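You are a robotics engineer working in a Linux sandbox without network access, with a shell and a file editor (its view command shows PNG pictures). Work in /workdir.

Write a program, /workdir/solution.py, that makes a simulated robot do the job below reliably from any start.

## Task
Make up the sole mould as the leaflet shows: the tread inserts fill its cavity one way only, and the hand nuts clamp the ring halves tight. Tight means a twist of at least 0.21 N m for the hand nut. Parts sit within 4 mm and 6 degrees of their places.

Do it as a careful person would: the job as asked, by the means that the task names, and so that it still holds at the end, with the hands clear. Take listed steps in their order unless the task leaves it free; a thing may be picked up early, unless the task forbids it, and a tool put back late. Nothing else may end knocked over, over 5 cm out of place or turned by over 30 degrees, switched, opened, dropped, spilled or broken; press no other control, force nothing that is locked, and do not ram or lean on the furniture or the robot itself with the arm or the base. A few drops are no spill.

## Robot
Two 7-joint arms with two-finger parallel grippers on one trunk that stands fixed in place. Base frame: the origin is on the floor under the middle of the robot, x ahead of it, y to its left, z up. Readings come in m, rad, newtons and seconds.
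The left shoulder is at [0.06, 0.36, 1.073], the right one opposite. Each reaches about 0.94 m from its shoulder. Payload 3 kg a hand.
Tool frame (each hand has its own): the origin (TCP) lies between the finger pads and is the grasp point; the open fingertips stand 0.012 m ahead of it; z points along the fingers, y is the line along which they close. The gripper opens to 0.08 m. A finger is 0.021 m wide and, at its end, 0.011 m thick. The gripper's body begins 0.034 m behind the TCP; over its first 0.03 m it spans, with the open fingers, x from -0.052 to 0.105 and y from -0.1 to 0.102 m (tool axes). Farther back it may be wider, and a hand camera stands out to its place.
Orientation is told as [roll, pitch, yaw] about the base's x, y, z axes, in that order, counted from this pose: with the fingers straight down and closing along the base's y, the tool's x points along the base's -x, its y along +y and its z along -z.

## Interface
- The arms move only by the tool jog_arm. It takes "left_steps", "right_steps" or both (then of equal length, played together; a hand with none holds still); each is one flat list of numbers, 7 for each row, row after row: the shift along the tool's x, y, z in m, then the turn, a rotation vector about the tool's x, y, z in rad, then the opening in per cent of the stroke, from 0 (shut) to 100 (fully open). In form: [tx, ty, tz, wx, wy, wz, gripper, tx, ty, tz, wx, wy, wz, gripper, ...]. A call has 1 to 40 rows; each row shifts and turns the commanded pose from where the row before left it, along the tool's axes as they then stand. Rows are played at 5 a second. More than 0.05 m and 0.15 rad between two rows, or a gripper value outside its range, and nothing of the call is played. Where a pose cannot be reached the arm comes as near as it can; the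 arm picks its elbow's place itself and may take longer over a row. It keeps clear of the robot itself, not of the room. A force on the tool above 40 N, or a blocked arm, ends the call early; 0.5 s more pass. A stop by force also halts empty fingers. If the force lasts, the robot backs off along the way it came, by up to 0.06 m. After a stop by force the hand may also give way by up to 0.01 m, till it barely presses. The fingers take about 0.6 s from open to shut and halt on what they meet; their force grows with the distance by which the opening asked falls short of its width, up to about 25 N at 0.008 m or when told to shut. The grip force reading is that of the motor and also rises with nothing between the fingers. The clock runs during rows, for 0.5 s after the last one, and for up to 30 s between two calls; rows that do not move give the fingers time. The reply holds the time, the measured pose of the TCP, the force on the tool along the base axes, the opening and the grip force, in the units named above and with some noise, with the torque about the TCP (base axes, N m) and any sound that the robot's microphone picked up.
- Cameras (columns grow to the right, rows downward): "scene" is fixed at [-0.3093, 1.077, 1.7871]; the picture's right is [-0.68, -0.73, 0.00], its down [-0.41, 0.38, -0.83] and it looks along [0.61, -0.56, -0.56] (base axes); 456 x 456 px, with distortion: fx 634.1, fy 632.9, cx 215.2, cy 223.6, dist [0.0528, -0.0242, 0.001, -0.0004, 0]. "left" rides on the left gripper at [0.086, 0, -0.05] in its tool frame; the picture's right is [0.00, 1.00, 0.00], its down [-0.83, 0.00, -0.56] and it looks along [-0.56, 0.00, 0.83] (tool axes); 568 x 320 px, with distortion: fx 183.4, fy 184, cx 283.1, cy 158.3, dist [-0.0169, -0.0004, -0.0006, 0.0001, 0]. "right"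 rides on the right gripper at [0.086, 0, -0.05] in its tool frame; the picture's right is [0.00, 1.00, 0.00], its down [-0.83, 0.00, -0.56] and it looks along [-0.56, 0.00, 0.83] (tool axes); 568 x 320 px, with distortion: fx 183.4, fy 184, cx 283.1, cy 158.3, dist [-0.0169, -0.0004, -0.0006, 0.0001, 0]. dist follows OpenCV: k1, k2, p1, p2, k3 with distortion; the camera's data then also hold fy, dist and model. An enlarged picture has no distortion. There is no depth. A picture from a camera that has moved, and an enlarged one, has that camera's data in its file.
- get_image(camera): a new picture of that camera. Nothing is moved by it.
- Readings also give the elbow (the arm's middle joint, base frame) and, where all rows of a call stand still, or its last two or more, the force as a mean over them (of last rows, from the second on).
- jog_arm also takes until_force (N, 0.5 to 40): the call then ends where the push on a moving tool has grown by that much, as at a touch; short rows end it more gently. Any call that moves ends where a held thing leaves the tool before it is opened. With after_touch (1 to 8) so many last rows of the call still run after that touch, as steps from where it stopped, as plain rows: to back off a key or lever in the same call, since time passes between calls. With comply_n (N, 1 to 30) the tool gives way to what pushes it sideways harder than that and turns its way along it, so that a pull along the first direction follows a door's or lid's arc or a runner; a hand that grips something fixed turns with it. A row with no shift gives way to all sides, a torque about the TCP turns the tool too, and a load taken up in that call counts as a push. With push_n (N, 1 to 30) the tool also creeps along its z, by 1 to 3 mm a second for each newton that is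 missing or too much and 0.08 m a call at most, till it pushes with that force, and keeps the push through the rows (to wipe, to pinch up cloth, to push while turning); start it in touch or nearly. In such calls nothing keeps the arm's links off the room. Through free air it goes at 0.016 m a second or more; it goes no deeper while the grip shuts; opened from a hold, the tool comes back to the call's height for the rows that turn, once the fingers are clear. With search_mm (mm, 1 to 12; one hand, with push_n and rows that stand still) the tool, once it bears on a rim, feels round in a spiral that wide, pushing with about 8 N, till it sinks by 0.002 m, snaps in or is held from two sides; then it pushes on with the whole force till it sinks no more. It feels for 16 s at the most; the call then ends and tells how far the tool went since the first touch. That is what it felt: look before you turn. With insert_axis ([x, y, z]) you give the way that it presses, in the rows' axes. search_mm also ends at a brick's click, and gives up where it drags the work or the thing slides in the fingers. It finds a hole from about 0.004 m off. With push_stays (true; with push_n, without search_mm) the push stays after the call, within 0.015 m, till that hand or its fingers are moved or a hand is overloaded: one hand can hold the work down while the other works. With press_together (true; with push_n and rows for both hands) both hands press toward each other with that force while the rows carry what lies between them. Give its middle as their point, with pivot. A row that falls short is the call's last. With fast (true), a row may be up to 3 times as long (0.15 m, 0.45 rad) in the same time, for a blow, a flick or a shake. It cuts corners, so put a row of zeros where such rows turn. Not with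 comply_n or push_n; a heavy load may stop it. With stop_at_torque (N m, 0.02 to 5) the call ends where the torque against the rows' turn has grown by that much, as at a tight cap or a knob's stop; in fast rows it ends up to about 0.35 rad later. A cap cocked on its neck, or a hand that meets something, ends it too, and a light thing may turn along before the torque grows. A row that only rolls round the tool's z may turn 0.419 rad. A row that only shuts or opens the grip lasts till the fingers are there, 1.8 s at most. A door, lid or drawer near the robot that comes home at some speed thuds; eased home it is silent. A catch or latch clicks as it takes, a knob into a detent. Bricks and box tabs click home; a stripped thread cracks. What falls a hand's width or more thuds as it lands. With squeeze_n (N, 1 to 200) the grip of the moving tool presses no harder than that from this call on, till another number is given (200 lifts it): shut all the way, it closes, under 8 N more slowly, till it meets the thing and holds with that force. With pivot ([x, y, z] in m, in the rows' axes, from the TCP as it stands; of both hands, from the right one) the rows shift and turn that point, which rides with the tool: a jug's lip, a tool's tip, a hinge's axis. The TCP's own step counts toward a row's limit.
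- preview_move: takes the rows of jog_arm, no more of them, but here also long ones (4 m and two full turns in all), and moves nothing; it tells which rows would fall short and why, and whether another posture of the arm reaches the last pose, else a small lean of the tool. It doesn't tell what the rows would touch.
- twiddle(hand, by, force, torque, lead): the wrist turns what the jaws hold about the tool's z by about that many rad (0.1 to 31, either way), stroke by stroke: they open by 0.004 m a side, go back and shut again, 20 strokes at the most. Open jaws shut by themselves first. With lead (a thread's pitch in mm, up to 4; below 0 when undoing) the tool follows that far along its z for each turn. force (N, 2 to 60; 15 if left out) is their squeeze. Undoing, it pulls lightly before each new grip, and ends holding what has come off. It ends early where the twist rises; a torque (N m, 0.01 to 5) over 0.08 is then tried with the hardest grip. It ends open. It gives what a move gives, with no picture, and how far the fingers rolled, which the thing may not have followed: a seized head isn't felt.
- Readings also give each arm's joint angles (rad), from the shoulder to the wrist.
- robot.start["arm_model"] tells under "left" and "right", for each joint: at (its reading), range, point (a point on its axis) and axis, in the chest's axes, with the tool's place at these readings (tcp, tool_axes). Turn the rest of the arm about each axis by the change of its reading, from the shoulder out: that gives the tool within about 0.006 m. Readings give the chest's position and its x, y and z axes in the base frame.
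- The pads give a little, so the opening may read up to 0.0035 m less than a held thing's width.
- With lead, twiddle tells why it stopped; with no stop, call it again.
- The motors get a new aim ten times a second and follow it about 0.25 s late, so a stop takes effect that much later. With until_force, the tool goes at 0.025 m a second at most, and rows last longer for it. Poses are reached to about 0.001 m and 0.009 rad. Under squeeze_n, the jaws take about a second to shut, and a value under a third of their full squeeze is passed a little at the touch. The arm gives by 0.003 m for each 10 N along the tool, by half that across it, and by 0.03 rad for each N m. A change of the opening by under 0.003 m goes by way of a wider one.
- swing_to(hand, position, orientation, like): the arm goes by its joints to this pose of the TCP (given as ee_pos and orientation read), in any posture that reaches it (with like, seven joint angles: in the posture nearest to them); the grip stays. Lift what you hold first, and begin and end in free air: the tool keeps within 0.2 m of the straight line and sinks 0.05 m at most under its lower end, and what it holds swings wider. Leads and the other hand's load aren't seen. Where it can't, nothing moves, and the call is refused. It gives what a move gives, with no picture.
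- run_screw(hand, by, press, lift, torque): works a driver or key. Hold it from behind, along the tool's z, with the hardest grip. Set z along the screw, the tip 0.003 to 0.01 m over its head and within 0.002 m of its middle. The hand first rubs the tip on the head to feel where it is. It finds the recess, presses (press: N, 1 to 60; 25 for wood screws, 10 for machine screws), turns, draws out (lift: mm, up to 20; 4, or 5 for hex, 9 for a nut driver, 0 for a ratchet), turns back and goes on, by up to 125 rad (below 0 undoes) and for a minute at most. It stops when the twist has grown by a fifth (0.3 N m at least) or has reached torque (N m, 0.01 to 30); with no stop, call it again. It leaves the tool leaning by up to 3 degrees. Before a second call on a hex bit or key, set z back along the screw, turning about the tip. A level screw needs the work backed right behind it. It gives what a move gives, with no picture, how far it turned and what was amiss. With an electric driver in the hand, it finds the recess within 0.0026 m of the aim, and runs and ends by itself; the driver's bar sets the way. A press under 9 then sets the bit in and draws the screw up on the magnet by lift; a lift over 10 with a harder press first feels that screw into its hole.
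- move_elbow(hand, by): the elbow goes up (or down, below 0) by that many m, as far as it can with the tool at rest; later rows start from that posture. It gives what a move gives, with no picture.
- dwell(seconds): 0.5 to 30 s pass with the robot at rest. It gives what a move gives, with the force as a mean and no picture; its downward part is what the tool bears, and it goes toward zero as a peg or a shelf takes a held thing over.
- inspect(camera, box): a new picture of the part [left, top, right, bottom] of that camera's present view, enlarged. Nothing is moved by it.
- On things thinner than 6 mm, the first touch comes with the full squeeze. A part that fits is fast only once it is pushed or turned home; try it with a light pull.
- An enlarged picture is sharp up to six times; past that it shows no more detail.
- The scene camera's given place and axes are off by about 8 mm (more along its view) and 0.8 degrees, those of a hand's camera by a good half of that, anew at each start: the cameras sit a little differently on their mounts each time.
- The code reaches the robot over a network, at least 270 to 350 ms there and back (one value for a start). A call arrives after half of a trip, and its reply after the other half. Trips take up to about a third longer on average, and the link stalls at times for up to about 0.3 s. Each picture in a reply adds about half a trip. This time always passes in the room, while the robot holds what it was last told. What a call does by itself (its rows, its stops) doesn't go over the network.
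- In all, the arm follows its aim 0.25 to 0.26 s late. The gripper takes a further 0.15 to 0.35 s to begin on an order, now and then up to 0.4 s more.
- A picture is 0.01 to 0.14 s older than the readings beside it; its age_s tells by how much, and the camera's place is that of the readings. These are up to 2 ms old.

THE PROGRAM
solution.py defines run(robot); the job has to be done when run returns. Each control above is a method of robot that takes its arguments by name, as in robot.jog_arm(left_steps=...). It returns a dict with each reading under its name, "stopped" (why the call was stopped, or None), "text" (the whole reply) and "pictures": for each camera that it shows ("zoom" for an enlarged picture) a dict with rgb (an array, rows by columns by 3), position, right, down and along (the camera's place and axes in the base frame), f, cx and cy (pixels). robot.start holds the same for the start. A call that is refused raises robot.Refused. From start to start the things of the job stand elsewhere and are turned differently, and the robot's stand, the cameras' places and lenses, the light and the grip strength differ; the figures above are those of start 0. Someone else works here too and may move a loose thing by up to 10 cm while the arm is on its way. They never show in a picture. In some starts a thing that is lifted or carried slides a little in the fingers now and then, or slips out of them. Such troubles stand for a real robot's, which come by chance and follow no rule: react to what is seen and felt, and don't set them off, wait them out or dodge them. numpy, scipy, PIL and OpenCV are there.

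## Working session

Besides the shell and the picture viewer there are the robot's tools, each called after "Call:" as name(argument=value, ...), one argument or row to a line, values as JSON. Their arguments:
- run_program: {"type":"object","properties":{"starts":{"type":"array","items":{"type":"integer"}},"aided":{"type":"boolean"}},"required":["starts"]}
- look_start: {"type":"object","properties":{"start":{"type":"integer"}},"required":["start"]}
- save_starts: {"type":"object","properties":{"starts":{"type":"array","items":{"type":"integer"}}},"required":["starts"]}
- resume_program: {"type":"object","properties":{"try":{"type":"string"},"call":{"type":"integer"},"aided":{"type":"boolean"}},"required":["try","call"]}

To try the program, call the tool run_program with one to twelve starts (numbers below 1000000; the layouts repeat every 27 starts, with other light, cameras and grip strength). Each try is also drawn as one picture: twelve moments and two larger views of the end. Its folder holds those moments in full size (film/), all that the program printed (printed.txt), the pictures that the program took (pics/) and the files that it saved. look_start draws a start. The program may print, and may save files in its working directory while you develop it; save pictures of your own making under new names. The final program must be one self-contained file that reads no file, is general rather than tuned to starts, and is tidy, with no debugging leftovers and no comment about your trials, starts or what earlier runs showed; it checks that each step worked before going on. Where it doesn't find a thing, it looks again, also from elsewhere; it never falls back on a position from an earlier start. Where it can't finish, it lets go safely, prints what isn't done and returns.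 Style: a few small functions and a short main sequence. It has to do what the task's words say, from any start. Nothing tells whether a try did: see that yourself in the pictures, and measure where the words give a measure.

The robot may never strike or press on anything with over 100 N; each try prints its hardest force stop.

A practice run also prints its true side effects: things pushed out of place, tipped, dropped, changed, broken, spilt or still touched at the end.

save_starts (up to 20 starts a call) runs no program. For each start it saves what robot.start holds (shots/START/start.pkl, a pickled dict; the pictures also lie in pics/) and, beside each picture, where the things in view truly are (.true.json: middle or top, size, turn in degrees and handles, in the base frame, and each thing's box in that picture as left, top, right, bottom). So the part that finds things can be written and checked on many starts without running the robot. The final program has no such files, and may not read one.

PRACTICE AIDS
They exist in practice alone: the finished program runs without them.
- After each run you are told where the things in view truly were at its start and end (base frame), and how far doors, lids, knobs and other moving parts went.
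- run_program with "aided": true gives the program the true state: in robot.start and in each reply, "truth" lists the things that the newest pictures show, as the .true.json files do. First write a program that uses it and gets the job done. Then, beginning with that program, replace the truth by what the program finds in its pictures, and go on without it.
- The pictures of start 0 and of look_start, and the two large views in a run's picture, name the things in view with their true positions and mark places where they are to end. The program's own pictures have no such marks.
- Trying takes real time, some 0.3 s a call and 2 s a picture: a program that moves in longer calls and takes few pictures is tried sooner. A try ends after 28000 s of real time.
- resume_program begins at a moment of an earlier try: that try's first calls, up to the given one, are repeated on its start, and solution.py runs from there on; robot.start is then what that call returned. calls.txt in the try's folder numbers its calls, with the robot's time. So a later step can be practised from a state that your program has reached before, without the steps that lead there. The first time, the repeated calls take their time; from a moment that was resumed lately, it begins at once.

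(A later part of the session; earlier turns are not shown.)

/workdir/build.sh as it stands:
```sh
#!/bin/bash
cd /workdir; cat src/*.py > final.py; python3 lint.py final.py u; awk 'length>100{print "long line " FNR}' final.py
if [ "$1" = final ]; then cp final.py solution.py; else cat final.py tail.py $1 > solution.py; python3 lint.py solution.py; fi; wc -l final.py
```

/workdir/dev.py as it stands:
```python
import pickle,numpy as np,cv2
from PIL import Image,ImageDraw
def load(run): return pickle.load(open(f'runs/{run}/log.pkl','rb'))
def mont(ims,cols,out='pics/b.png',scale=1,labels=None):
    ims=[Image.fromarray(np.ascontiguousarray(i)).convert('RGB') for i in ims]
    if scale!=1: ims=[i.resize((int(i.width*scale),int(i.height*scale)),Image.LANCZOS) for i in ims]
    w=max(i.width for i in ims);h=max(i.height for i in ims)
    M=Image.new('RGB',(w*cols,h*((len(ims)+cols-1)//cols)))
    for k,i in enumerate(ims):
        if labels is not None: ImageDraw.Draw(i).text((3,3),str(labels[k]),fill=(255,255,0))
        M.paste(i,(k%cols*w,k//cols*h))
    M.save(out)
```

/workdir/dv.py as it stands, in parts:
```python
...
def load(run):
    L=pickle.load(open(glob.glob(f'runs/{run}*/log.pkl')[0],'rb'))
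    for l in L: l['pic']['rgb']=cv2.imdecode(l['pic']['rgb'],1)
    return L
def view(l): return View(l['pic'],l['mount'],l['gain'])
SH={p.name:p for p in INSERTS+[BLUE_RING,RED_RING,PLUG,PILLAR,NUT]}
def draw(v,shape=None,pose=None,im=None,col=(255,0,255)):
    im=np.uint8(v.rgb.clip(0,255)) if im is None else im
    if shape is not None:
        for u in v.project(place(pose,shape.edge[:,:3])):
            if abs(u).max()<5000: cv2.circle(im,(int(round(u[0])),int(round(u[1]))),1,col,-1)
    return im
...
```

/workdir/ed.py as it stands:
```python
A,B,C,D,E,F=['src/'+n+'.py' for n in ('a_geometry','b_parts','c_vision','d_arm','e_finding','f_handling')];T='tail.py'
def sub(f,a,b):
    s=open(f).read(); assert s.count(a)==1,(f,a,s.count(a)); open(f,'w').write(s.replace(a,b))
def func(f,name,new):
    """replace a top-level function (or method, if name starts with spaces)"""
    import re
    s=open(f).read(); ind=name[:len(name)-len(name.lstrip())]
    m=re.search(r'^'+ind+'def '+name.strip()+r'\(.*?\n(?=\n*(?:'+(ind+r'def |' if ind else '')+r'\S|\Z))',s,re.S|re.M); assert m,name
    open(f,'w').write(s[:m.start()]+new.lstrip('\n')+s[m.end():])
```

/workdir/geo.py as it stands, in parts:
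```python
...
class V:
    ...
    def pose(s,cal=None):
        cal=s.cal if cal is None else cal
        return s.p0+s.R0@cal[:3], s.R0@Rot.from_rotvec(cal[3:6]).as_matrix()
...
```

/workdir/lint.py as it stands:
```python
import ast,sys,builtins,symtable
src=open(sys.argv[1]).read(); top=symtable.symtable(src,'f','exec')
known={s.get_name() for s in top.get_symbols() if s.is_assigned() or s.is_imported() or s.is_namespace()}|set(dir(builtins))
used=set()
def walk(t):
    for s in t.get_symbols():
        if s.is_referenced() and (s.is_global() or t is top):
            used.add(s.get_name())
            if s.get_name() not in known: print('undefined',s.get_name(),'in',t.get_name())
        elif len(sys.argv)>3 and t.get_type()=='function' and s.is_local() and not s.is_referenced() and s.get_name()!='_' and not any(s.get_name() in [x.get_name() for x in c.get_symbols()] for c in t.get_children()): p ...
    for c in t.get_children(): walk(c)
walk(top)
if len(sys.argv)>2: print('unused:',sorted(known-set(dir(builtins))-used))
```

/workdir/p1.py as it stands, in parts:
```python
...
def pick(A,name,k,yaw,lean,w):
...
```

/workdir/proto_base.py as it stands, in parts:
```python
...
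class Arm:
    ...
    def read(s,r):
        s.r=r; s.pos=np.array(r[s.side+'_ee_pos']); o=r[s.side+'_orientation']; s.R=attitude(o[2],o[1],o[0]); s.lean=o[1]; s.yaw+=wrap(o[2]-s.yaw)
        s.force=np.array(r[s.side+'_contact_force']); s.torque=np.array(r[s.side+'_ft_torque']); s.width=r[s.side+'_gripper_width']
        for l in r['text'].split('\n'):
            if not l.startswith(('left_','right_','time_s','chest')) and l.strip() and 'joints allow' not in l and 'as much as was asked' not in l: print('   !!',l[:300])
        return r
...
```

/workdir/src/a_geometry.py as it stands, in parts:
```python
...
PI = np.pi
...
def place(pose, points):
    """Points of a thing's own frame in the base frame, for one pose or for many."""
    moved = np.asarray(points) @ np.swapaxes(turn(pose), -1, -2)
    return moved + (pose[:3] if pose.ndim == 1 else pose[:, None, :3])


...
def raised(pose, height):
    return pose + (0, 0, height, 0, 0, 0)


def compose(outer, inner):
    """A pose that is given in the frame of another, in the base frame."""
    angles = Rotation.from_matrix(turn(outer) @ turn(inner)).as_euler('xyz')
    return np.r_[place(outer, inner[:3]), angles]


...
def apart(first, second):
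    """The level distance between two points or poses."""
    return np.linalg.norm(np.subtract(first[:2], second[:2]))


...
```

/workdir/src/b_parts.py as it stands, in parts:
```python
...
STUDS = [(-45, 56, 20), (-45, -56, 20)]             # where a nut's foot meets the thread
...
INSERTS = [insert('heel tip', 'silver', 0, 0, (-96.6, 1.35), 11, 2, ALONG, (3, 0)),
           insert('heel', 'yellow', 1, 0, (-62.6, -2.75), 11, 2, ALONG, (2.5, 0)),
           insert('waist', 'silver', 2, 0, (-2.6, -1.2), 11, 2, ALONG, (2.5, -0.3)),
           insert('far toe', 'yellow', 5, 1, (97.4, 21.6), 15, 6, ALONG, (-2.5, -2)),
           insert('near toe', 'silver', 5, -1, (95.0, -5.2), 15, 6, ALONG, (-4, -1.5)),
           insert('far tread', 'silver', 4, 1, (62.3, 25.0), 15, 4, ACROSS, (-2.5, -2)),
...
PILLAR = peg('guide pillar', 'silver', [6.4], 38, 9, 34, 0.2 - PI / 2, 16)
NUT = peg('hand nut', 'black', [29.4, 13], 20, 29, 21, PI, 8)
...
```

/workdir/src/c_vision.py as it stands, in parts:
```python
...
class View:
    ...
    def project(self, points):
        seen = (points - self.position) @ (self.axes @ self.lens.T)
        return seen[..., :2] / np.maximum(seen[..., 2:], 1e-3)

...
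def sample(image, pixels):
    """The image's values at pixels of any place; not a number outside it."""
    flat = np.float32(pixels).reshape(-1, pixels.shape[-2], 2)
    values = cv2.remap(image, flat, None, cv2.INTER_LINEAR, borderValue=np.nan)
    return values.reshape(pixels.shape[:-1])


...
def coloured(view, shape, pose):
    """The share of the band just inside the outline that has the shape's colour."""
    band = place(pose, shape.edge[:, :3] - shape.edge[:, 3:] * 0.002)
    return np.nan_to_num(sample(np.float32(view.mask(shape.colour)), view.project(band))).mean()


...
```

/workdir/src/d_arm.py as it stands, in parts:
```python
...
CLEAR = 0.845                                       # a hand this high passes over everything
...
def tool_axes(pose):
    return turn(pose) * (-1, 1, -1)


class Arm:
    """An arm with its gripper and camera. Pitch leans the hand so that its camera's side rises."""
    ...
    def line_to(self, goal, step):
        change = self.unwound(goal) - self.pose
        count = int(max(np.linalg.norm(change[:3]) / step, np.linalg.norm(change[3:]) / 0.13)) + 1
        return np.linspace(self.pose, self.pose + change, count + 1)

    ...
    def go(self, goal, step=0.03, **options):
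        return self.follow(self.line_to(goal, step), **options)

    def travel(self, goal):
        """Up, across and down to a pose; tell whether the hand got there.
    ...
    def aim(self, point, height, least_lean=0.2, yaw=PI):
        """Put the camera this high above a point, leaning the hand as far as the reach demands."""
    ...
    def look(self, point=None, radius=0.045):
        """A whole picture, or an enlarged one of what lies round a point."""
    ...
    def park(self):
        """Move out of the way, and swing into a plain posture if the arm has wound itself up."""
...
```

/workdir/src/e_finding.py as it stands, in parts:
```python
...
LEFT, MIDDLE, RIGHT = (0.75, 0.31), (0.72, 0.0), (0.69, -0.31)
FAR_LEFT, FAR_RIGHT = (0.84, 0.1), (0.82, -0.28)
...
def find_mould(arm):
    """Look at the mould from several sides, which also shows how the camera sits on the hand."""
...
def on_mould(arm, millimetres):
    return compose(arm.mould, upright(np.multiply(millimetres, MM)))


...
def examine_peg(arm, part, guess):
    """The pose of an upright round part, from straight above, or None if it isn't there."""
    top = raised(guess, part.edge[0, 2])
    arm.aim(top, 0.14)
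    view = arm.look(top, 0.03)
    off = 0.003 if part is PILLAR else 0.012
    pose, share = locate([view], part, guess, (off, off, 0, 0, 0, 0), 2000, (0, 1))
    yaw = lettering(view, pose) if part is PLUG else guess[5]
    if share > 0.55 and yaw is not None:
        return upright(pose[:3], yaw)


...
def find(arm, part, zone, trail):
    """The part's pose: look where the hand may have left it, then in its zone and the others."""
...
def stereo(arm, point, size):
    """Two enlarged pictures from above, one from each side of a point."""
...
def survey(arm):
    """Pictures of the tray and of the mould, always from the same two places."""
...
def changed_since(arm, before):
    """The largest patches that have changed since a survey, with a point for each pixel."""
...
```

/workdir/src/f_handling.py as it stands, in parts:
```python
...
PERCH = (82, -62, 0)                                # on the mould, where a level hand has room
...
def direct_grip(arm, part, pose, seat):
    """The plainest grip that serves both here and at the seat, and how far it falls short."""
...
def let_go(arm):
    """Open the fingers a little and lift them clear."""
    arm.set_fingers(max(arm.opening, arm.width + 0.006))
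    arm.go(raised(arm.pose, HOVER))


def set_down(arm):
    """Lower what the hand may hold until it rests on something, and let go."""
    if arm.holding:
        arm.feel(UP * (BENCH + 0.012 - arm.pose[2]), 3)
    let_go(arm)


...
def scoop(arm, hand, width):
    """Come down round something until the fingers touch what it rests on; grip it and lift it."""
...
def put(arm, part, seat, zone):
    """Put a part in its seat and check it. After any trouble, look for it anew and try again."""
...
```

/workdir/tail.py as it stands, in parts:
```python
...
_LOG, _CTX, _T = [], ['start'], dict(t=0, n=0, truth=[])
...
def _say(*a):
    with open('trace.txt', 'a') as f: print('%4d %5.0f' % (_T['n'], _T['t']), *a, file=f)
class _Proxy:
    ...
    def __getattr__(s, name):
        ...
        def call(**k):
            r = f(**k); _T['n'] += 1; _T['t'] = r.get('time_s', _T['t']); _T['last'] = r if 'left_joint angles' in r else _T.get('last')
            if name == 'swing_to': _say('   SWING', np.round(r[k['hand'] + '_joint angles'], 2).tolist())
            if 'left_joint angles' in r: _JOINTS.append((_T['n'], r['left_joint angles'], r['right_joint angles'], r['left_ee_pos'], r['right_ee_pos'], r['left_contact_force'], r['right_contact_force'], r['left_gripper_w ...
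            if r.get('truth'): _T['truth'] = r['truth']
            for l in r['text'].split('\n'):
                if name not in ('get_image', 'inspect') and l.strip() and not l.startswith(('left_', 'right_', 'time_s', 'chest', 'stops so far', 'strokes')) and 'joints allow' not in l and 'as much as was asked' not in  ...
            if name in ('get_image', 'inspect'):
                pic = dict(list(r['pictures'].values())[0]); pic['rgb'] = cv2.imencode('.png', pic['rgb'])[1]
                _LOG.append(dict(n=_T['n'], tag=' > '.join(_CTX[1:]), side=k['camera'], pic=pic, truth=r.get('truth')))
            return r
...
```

View /workdir/runs/033_start2/film.png

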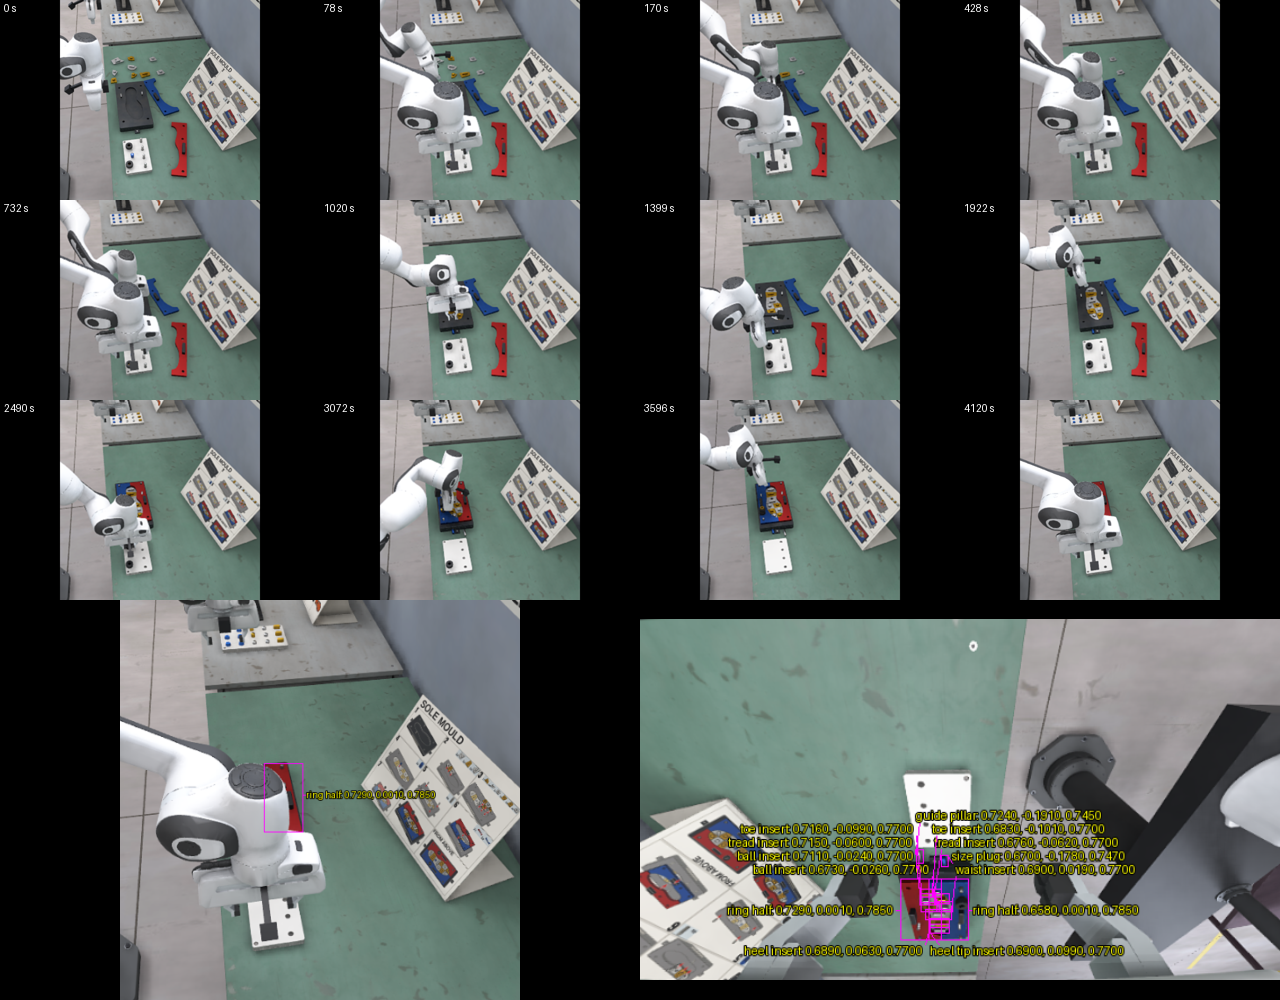

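```bash
cd /workdir && grep -h "PEG CARRIES" runs/032*/trace.txt; for f in runs/0{17,18,20,23,24,27,28,29,31,32,33}_*/trace.txt; do grep -B3 "TROUBLE it slipped out of the fingers (" $f | grep -v forced | grep "pick:\|TROUBLE" | grep -B1 TROUBLE | grep -v "^--" | cut -c1-150 | sed "s|^|${f:5:11} |"; done | sed 's/TROUBLE it slipped out of the fingers/SLIP/; s/grip (.*//; s/  */ /g' | awk '/SLIP/{print p " => " $0; p=""; next}{p=$3" "$4}' | cut -c1-150; grep -h PEGSLIP runs/032*/trace.txt | cut -c1-260
```

```text
1093  1728 PEG CARRIES 29
 456   771 PEG CARRIES 10
 566   900 PEG CARRIES 14
 525   816 PEG CARRIES 12
1103  1825 PEG CARRIES 29
121 pick:heel => 023_start3/ 78 135 lower SLIP (692.2 96.6 811.0 | -0.2 -0.1 0.1) w 0.3
510 pick:near => 027_start12 267 512 lower:near toe insert SLIP (711.7 347.6 845.1 | -0.1 0.1 -60.8) w 0.0
780 pick:far => 027_start12 421 808 pick:far ball insert SLIP (700.2 322.0 782.6 | 0.3 0.2 -14.8) w 0.1
1880 pick:red => 027_start12 960 1884 lower:red ring half SLIP (790.2 -106.9 850.4 | 0.3 11.6 180.9) w 0.0
 => 027_start12 1104 2175 lower:hand nut SLIP (749.9 49.4 846.7 | 0.5 0.4 90.1) w 0.0
 => 027_start7/ 295 535 pick:far tread insert SLIP (808.2 270.0 780.4 | 0.1 -0.1 -202.3) w 0.0
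605 pick:far => 027_start7/ 329 608 lower:far tread insert SLIP (765.2 112.1 845.7 | 0.5 -0.5 -146.3) w 0.2
290 pick:waist => 027_start9/ 154 295 lower:waist insert SLIP (677.9 136.6 845.0 | 0.1 0.1 1.9) w 0.0
 => 027_start9/ 745 1392 pick:red ring half SLIP (895.9 -278.8 789.7 | -0.2 22.9 160.0) w 0.0
719 pick:far => 031_start12 394 721 lower:far ball insert SLIP (696.4 318.5 844.8 | -0.1 -0.2 -15.0) w 0.2
396 pick:near => 031_start3/ 221 400 lower:near toe insert SLIP (645.4 123.7 846.8 | 0.2 0.1 -25.8) w 0.0
901 pick:near => 031_start9/ 467 902 lower:near ball insert SLIP (699.0 318.2 786.3 | -0.1 -0.1 0.3) w 0.0
 => 031_start9/ 832 1565 lower:hand nut SLIP (747.4 48.7 853.2 | -0.2 -0.3 90.1) w 0.0
897 pick:size => 032_start12 569 912 lower:size plug SLIP (687.0 1.9 845.2 | -0.2 0.3 90.4) w 0.0
1469 pick:guide => 032_start12 941 1488 lower:guide pillar SLIP (693.2 -246.9 845.0 | 0.1 17.5 192.0) w 0.0
163 pick:guide => 032_start15 110 196 lower:guide pillar SLIP (695.0 -249.6 800.4 | -0.2 0.1 191.6) w 0.0
 => 032_start15 167 298 pick:guide pillar SLIP (696.7 -294.0 797.9 | 0.2 -0.1 191.6) w 0.0
709 pick:size => 032_start15 427 725 lower:size plug SLIP (688.1 2.6 804.7 | -0.6 -0.2 90.0) w 0.0
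893 pick:near => 032_start15 518 924 pick:far ball insert SLIP (625.0 224.7 782.3 | 0.1 0.1 13.3) w 0.0
1045 pick:near => 032_start15 583 1078 pick:far ball insert SLIP (619.4 227.5 784.1 | -0.1 0.0 11.5) w 0.1
838 pick:size => 032_start3/ 537 860 lower:size plug SLIP (661.5 -179.4 843.2 | -0.1 -0.2 82.4) w 0.0
1226 pick:near => 032_start3/ 729 1254 pick:far toe insert SLIP (712.3 297.3 784.3 | -0.2 0.0 -19.0) w 0.0
754 pick:size => 032_start7/ 496 776 lower:size plug SLIP (658.1 -200.9 845.1 | 0.0 -0.1 90.9) w 0.1
847 pick:near => 032_start7/ 551 874 pick:far tread insert SLIP (808.2 274.3 782.7 | -0.1 -0.1 -201.9) w 0.0
1254 pick:heel => 032_start7/ 734 1290 pick:waist insert SLIP (617.3 358.2 782.3 | -0.2 -0.5 28.1) w 0.0
1520 pick:guide => 032_start9/ 932 1545 lower:guide pillar SLIP (703.0 -220.1 846.9 | -0.1 17.1 191.0) w 0.0
1550 pick:guide => 033_start10 1113 2083 lower:blue ring half SLIP (848.3 25.2 812.8 | -1.0 26.5 -170.2) w 0.0
 => 033_start10 1479 2923 pick:blue ring half SLIP (842.8 28.9 787.7 | -0.1 22.9 -174.6) w 0.3
1383 pick:guide => 033_start5/ 1312 2810 lower:blue ring half SLIP (621.7 -12.1 844.9 | -2.9 48.2 -200.2) w 0.2
 322   524 PEGSLIP size plug it is no longer where it was seen [([0.705, -0.315, 0.767], 0)]
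 574   919 PEGSLIP size plug it slipped out of the fingers [([0.687, 0.001, 0.771], 0)]
 946  1494 PEGSLIP guide pillar it slipped out of the fingers [([0.703, -0.196, 0.759], 0), ([0.698, -0.293, 0.763], 0), ([0.698, -0.337, 0.763], 0), ([0.698, -0.381, 0.763], 0)]
 115   202 PEGSLIP guide pillar it slipped out of the fingers [([0.712, -0.246, 0.761], 90), ([0.698, -0.293, 0.763], 0), ([0.698, -0.337, 0.763], 0), ([0.698, -0.381, 0.763], 0)]
 172   304 PEGSLIP guide pillar it slipped out of the fingers [([0.712, -0.246, 0.761], 90), ([0.698, -0.293, 0.763], 0), ([0.698, -0.337, 0.763], 0), ([0.698, -0.381, 0.763], 0)]
 432   733 PEGSLIP size plug it slipped out of the fingers [([0.688, 0.001, 0.771], 0)]
  55   102 PEGSLIP guide pillar it slipped out of the fingers [([0.658, -0.195, 0.745], 90), ([0.698, -0.293, 0.763], 0), ([0.698, -0.337, 0.763], 0), ([0.698, -0.381, 0.763], 0)]
 542   867 PEGSLIP size plug it slipped out of the fingers [([0.685, -0.088, 0.767], 90)]
 501   783 PEGSLIP size plug it slipped out of the fingers [([0.661, -0.055, 0.767], 90)]
  98   171 PEGSLIP guide pillar it slipped out of the fingers [([0.629, -0.217, 0.745], 90), ([0.698, -0.293, 0.763], 0), ([0.698, -0.337, 0.763], 0), ([0.698, -0.381, 0.763], 0)]
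 570   943 PEGSLIP size plug it slipped out of the fingers [([0.671, -0.352, 0.763], 90)]
 937  1551 PEGSLIP guide pillar it slipped out of the fingers [([0.629, -0.217, 0.745], 90), ([0.708, -0.087, 0.765], 90), ([0.698, -0.337, 0.763], 0), ([0.698, -0.381, 0.763], 0)]
 997  1649 PEGSLIP guide pillar it slipped out of the fingers [([0.629, -0.217, 0.745], 90), ([0.708, -0.087, 0.765], 90), ([0.702, -0.285, 0.775], 0), ([0.698, -0.381, 0.763], 0)]grep: runs/017_*/trace.txt: No such file or directory
grep: runs/018_*/trace.txt: No such file or directory
grep: runs/020_*/trace.txt: No such file or directory
```

```bash
cd /workdir && cat > r6.py <<'EOF'
from dv import *
ims=[]
for r in ['031_start3','031_start8','031_start9','031_start12','031_start13','031_start17','027_start2','027_start10','027_start11','027_start14']:
    L=load(r); out=[]
    for l in L:
        if 'examine_peg:guide' in l['tag'] and l.get('fits'):
            n,p0,p,q=l['fits'][0]; v=view(l)
            c=v.rgb[...,1]; top=place(p,np.array([[0,0,0.038]])); g=sample(c.copy(),v.project(top)[None])[0,0]
            out.append('%s%.2f/%.1f/%.2f'%('S' if 'sits' in l['tag'] else '',q,coloured(v,PILLAR,p),g/v.rgb.max()))
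    print(r,' '.join(out))
EOF
python3 r6.py; grep -h -B1 "sits:guide pillar" runs/033*/trace.txt | grep -o "q [01]\.[0-9]*" | sort | uniq -c | awk '{printf "%s×%s ",$3,$1}'
```

```text
031_start3 1.00/1.0/0.98 S0.98/1.0/1.00 0.00/1.0/0.89 0.98/1.0/0.99 S0.98/1.0/0.99 0.00/1.0/0.97 0.00/1.0/0.91 1.00/1.0/1.00 S1.00/1.0/0.99 0.00/1.0/0.99 0.00/1.0/0.98 0.00/1.0/0.94 0.98/1.0/0.99 S1.00/1.0/1.00
031_start8 1.00/1.0/1.00 S0.93/1.0/1.00 0.00/1.0/0.96 1.00/1.0/1.00 S0.95/1.0/1.00 0.00/1.0/0.98 0.00/1.0/0.99 1.00/1.0/1.00 S1.00/1.0/1.00 0.00/1.0/1.00 0.00/1.0/1.00 0.00/1.0/1.00 1.00/1.0/1.00 S0.98/1.0/1.00
031_start9 1.00/1.0/1.00 S1.00/1.0/1.00 0.00/1.0/0.95 1.00/1.0/1.00 S0.98/1.0/1.00 0.00/1.0/1.00 0.00/1.0/0.97 1.00/1.0/1.00 S1.00/1.0/1.00 0.00/1.0/1.00 0.00/1.0/1.00 0.00/1.0/0.99 1.00/1.0/1.00 S1.00/1.0/1.00
031_start12 1.00/1.0/1.00 S1.00/1.0/1.00 0.00/1.0/0.91 1.00/1.0/1.00 S0.89/1.0/1.00 0.00/1.0/0.88 0.00/1.0/0.88 1.00/1.0/1.00 S1.00/1.0/1.00 0.00/1.0/0.90 0.00/1.0/0.99 0.00/1.0/0.81 1.00/1.0/1.00 S0.89/1.0/1.00
031_start13 1.00/1.0/1.00 S0.95/1.0/1.00 0.00/1.0/1.00 1.00/1.0/1.00 S0.89/1.0/1.00 0.00/1.0/1.00 0.00/1.0/1.00 1.00/1.0/1.00 S0.86/1.0/1.00 0.00/1.0/1.00 0.00/1.0/1.00 0.00/1.0/1.00 1.00/1.0/1.00 S0.89/1.0/1.00
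031_start17 1.00/1.0/1.00 S1.00/1.0/1.00 0.00/1.0/1.00 1.00/1.0/1.00 S0.98/1.0/1.00 0.00/1.0/1.00 0.00/1.0/1.00 1.00/1.0/1.00 S0.98/1.0/1.00 0.00/1.0/0.98 0.00/1.0/1.00 0.00/1.0/1.00 1.00/1.0/1.00 S0.98/1.0/1.00
027_start2 1.00/1.0/1.00 S1.00/1.0/1.00 0.00/1.0/0.78 1.00/1.0/1.00 S1.00/1.0/1.00 0.00/1.0/0.97 0.00/1.0/0.80 1.00/1.0/1.00 S1.00/1.0/1.00 0.00/1.0/0.97 0.00/1.0/0.98 0.00/1.0/0.81 1.00/1.0/0.94 S0.95/1.0/1.00
027_start10 1.00/1.0/0.94 S0.95/1.0/1.00 0.00/1.0/0.83 1.00/1.0/0.93 S0.91/1.0/1.00 0.00/1.0/0.97 0.00/1.0/0.85 1.00/1.0/0.93 S0.89/1.0/0.99 0.00/1.0/0.98 0.00/1.0/0.98 0.00/1.0/0.85 1.00/1.0/0.93 S0.93/1.0/1.00
027_start11 0.98/1.0/0.98 S1.00/1.0/0.95 0.00/1.0/0.88 1.00/1.0/0.99 S1.00/1.0/0.98 0.00/1.0/0.98 0.00/1.0/0.90 1.00/1.0/0.97 S1.00/1.0/0.96 0.00/1.0/0.99 0.00/1.0/0.97 0.00/1.0/0.90 1.00/1.0/0.99 S1.00/1.0/0.96
027_start14 1.00/1.0/0.99 S1.00/1.0/0.99 0.00/1.0/0.82 1.00/1.0/0.89 S0.95/1.0/1.00 0.00/1.0/0.98 0.00/1.0/0.77 1.00/1.0/0.91 S0.98/1.0/0.99 0.00/1.0/0.97 0.00/1.0/0.97 0.00/1.0/0.78 1.00/1.0/0.94 S0.98/1.0/0.99
0.00×5 0.39×1 0.41×4 0.43×3 0.45×7 0.48×7 0.50×8 0.52×8 0.55×3 0.57×5 0.59×4 0.64×1 0.70×1 0.86×1 0.93×1 0.95×2 1.00×9 
```

```bash
cd /workdir && cat > r7.py <<'EOF'
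from dv import *
ims=[]
for r in ['031_start3','031_start8','031_start9','031_start12','031_start13','031_start17','027_start2','027_start10','027_start11','027_start14']:
    L=load(r); out=[]
    for l in L:
        if ('examine_peg:hand' in l['tag'] or 'examine_peg:size' in l['tag']) and l.get('fits'):
            n,p0,p,q=l['fits'][0]; v=view(l)
            out.append('%s%s %.2f/%.2f'%(n[0],'S' if 'sits' in l['tag'] else '',q,coloured(v,SH[n],p)))
    print(r,' '.join(out))
    if r in ('031_start8','031_start13'):
        S=[l for l in L if 'hand nut' in l['tag']]
        ims+=[draw(view(l))[:,100:468] for l in S[1:3]]
mont(ims,4,scale=1)
EOF
python3 r7.py
```

```text
031_start3 s 1.00/0.84 sS 0.70/0.88 h 0.85/0.66 h 0.83/0.58 h 0.85/0.61
031_start8 s 1.00/0.85 sS 0.82/0.88 h 0.85/0.64 h 0.88/0.62
031_start9 s 1.00/0.83 sS 1.00/0.88 h 0.86/0.75 h 0.88/0.77
031_start12 s 1.00/0.75 sS 0.89/0.85 h 0.88/0.86 h 0.86/0.83
031_start13 s 1.00/0.84 sS 0.73/0.86 h 0.85/0.75 h 0.84/0.63
031_start17 s 1.00/0.87 sS 0.89/0.89 h 0.83/0.71 h 0.86/0.68
027_start2 s 1.00/0.88 sS 0.95/0.86 h 0.88/0.78 h 0.84/0.67 h 0.86/0.75 h 0.86/0.70 h 0.86/0.76 h 0.84/0.71 h 0.90/0.67 h 0.85/0.71 h 0.88/0.72
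027_start10 s 1.00/0.88 sS 1.00/0.83 h 0.88/0.75 h 0.86/0.77 h 0.88/0.77 h 0.74/0.82 h 0.82/0.79 h 0.86/0.73 h 0.89/0.78 h 0.82/0.77 h 0.77/0.72
027_start11 s 1.00/0.85 sS 1.00/0.87 h 0.81/0.66 h 0.73/0.68
027_start14 s 1.00/0.82 sS 1.00/0.88 h 0.70/0.72 h 0.83/0.65
```

View /workdir/pics/b.png

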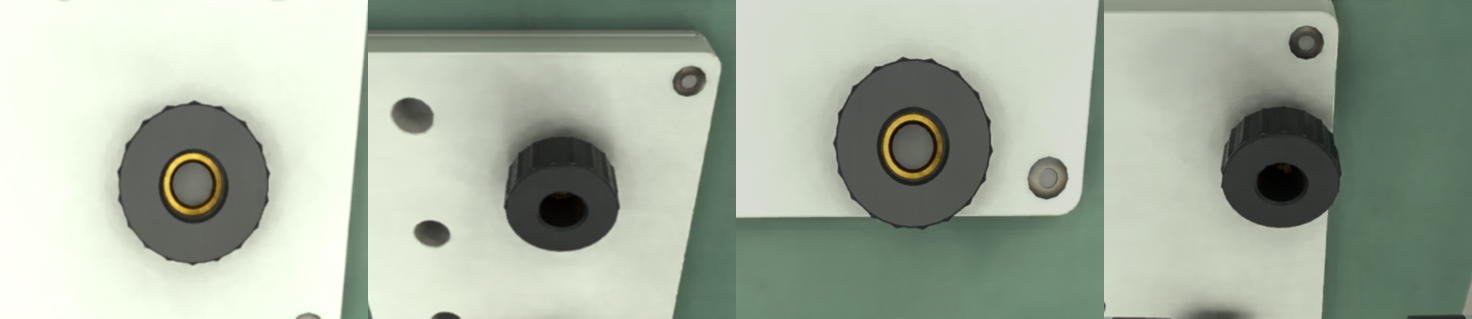

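```bash
cd /workdir && cat > e5.py <<'EOF'
from ed import *
sub(E,"    if share > 0.55 and yaw is not None:","    if share > 0.55 and coloured(view, part, pose) > 0.4 and yaw is not None:")
sub(T,"cv2.imencode('.png', pic['rgb'])[1]","cv2.imencode('.jpg', pic['rgb'], [cv2.IMWRITE_JPEG_QUALITY, 95, cv2.IMWRITE_JPEG_SAMPLING_FACTOR, cv2.IMWRITE_JPEG_SAMPLING_FACTOR_444])[1]")
EOF
python3 e5.py; python3 -c "import cv2;print(cv2.__version__,cv2.IMWRITE_JPEG_SAMPLING_FACTOR_444)"
cat > x7.py <<'EOF'

def _drop(arm, part, seat, rng):
    arm.go(raised(arm.pose, CLEAR - arm.pose[2]))
    goal = compose(seat, arm.grip); goal[2] = CLEAR
    step = rng.choice([0.025, 0.01]); f = rng.uniform(0, 0.9)
    path = arm.line_to(goal, step); n = int(f * len(path)); path = path[max(0, n - 25):n + int(0.08 / step)]
    if n > 25: arm.go(path[0]); n = 25
    axes = tool_axes(path); back = np.swapaxes(axes[:-1], 1, 2)
    rows = np.c_[(back @ np.diff(path[:, :3], axis=0)[..., None])[..., 0], Rotation.from_matrix(back @ axes[1:]).as_rotvec(), np.zeros(len(path) - 1)]
    rows[min(max(n - 2, 0), len(rows) - 1):, 6] = (part.width + 0.004) / 0.0008
    arm.read(arm.robot.jog_arm(right_steps=rows.ravel().tolist())); arm.holding = False; arm.opening = part.width + 0.004
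    _say('FORCED DROP', part.name, 'step', step, path[min(n, len(path) - 1)][:3] * 1e3)
def _shots(arm, p, tag):
    _CTX.append(tag); stereo(arm, p, 0.045); arm.aim(np.r_[p[:2], 0.79], 0.14); arm.look(p, 0.045); _CTX.pop()
def _run(robot):
    left, right = Arm(robot, 'left'), Arm(robot, 'right')
    rng = np.random.default_rng(int(abs(robot.start['right_ee_pos'][0] * 1e4 + robot.start['pictures']['right']['f'] * 1e3)))
    left.park(); find_mould(right); right.park(); find_mould(left)
    for part in INSERTS: put(left, part, on_mould(left, part.seat), LEFT)
    put(left, BLUE_RING, on_mould(left, BLUE_RING.seat), FAR_LEFT); left.park()
    arm = right; put(arm, RED_RING, on_mould(arm, RED_RING.seat), FAR_RIGHT)
    for k in range(2):
      try:
        before = survey(arm); pose = find(arm, NUT, RIGHT, []); seat = on_mould(arm, STUDS[0])
        pick(arm, NUT, pose, direct_grip(arm, NUT, pose, seat)[0])
        if k == 0:
            for j, stance in enumerate([(0, PI), (1.37, PI), (1.37, PI), (1.37, PI)]):
                arm.travel(np.r_[on_mould(arm, PERCH)[:2], 0.87, 0, stance]); arm.go(raised(arm.pose, -0.04), 0.01); set_down(arm)
                P = changed_since(arm, before); p = min(P, key=lambda p: apart(p.mean(0), on_mould(arm, PERCH))).mean(0)
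                _shots(arm, p, 'posed%d' % j); v = view_last = None
                c = np.r_[p[:2], 0.784]
                scoop(arm, np.r_[c, 0, -0.2, PI], NUT.width)
            arm.travel(np.r_[0.7, -0.33, 0.87, 0, 0, PI / 2]); arm.go(raised(arm.pose, -0.04), 0.01)
        _drop(arm, NUT, seat, rng); let_go(arm)
        for j, p in enumerate(changed_since(arm, before)[:3]): _shots(arm, p.mean(0), 'drop%d_%d' % (k, j))
      except Exception: _say(_tb.format_exc())
    right.park()
EOF
./build.sh x7.py
```

```text
4.12.0 1118481
unused: ['run']
1148 final.py
```

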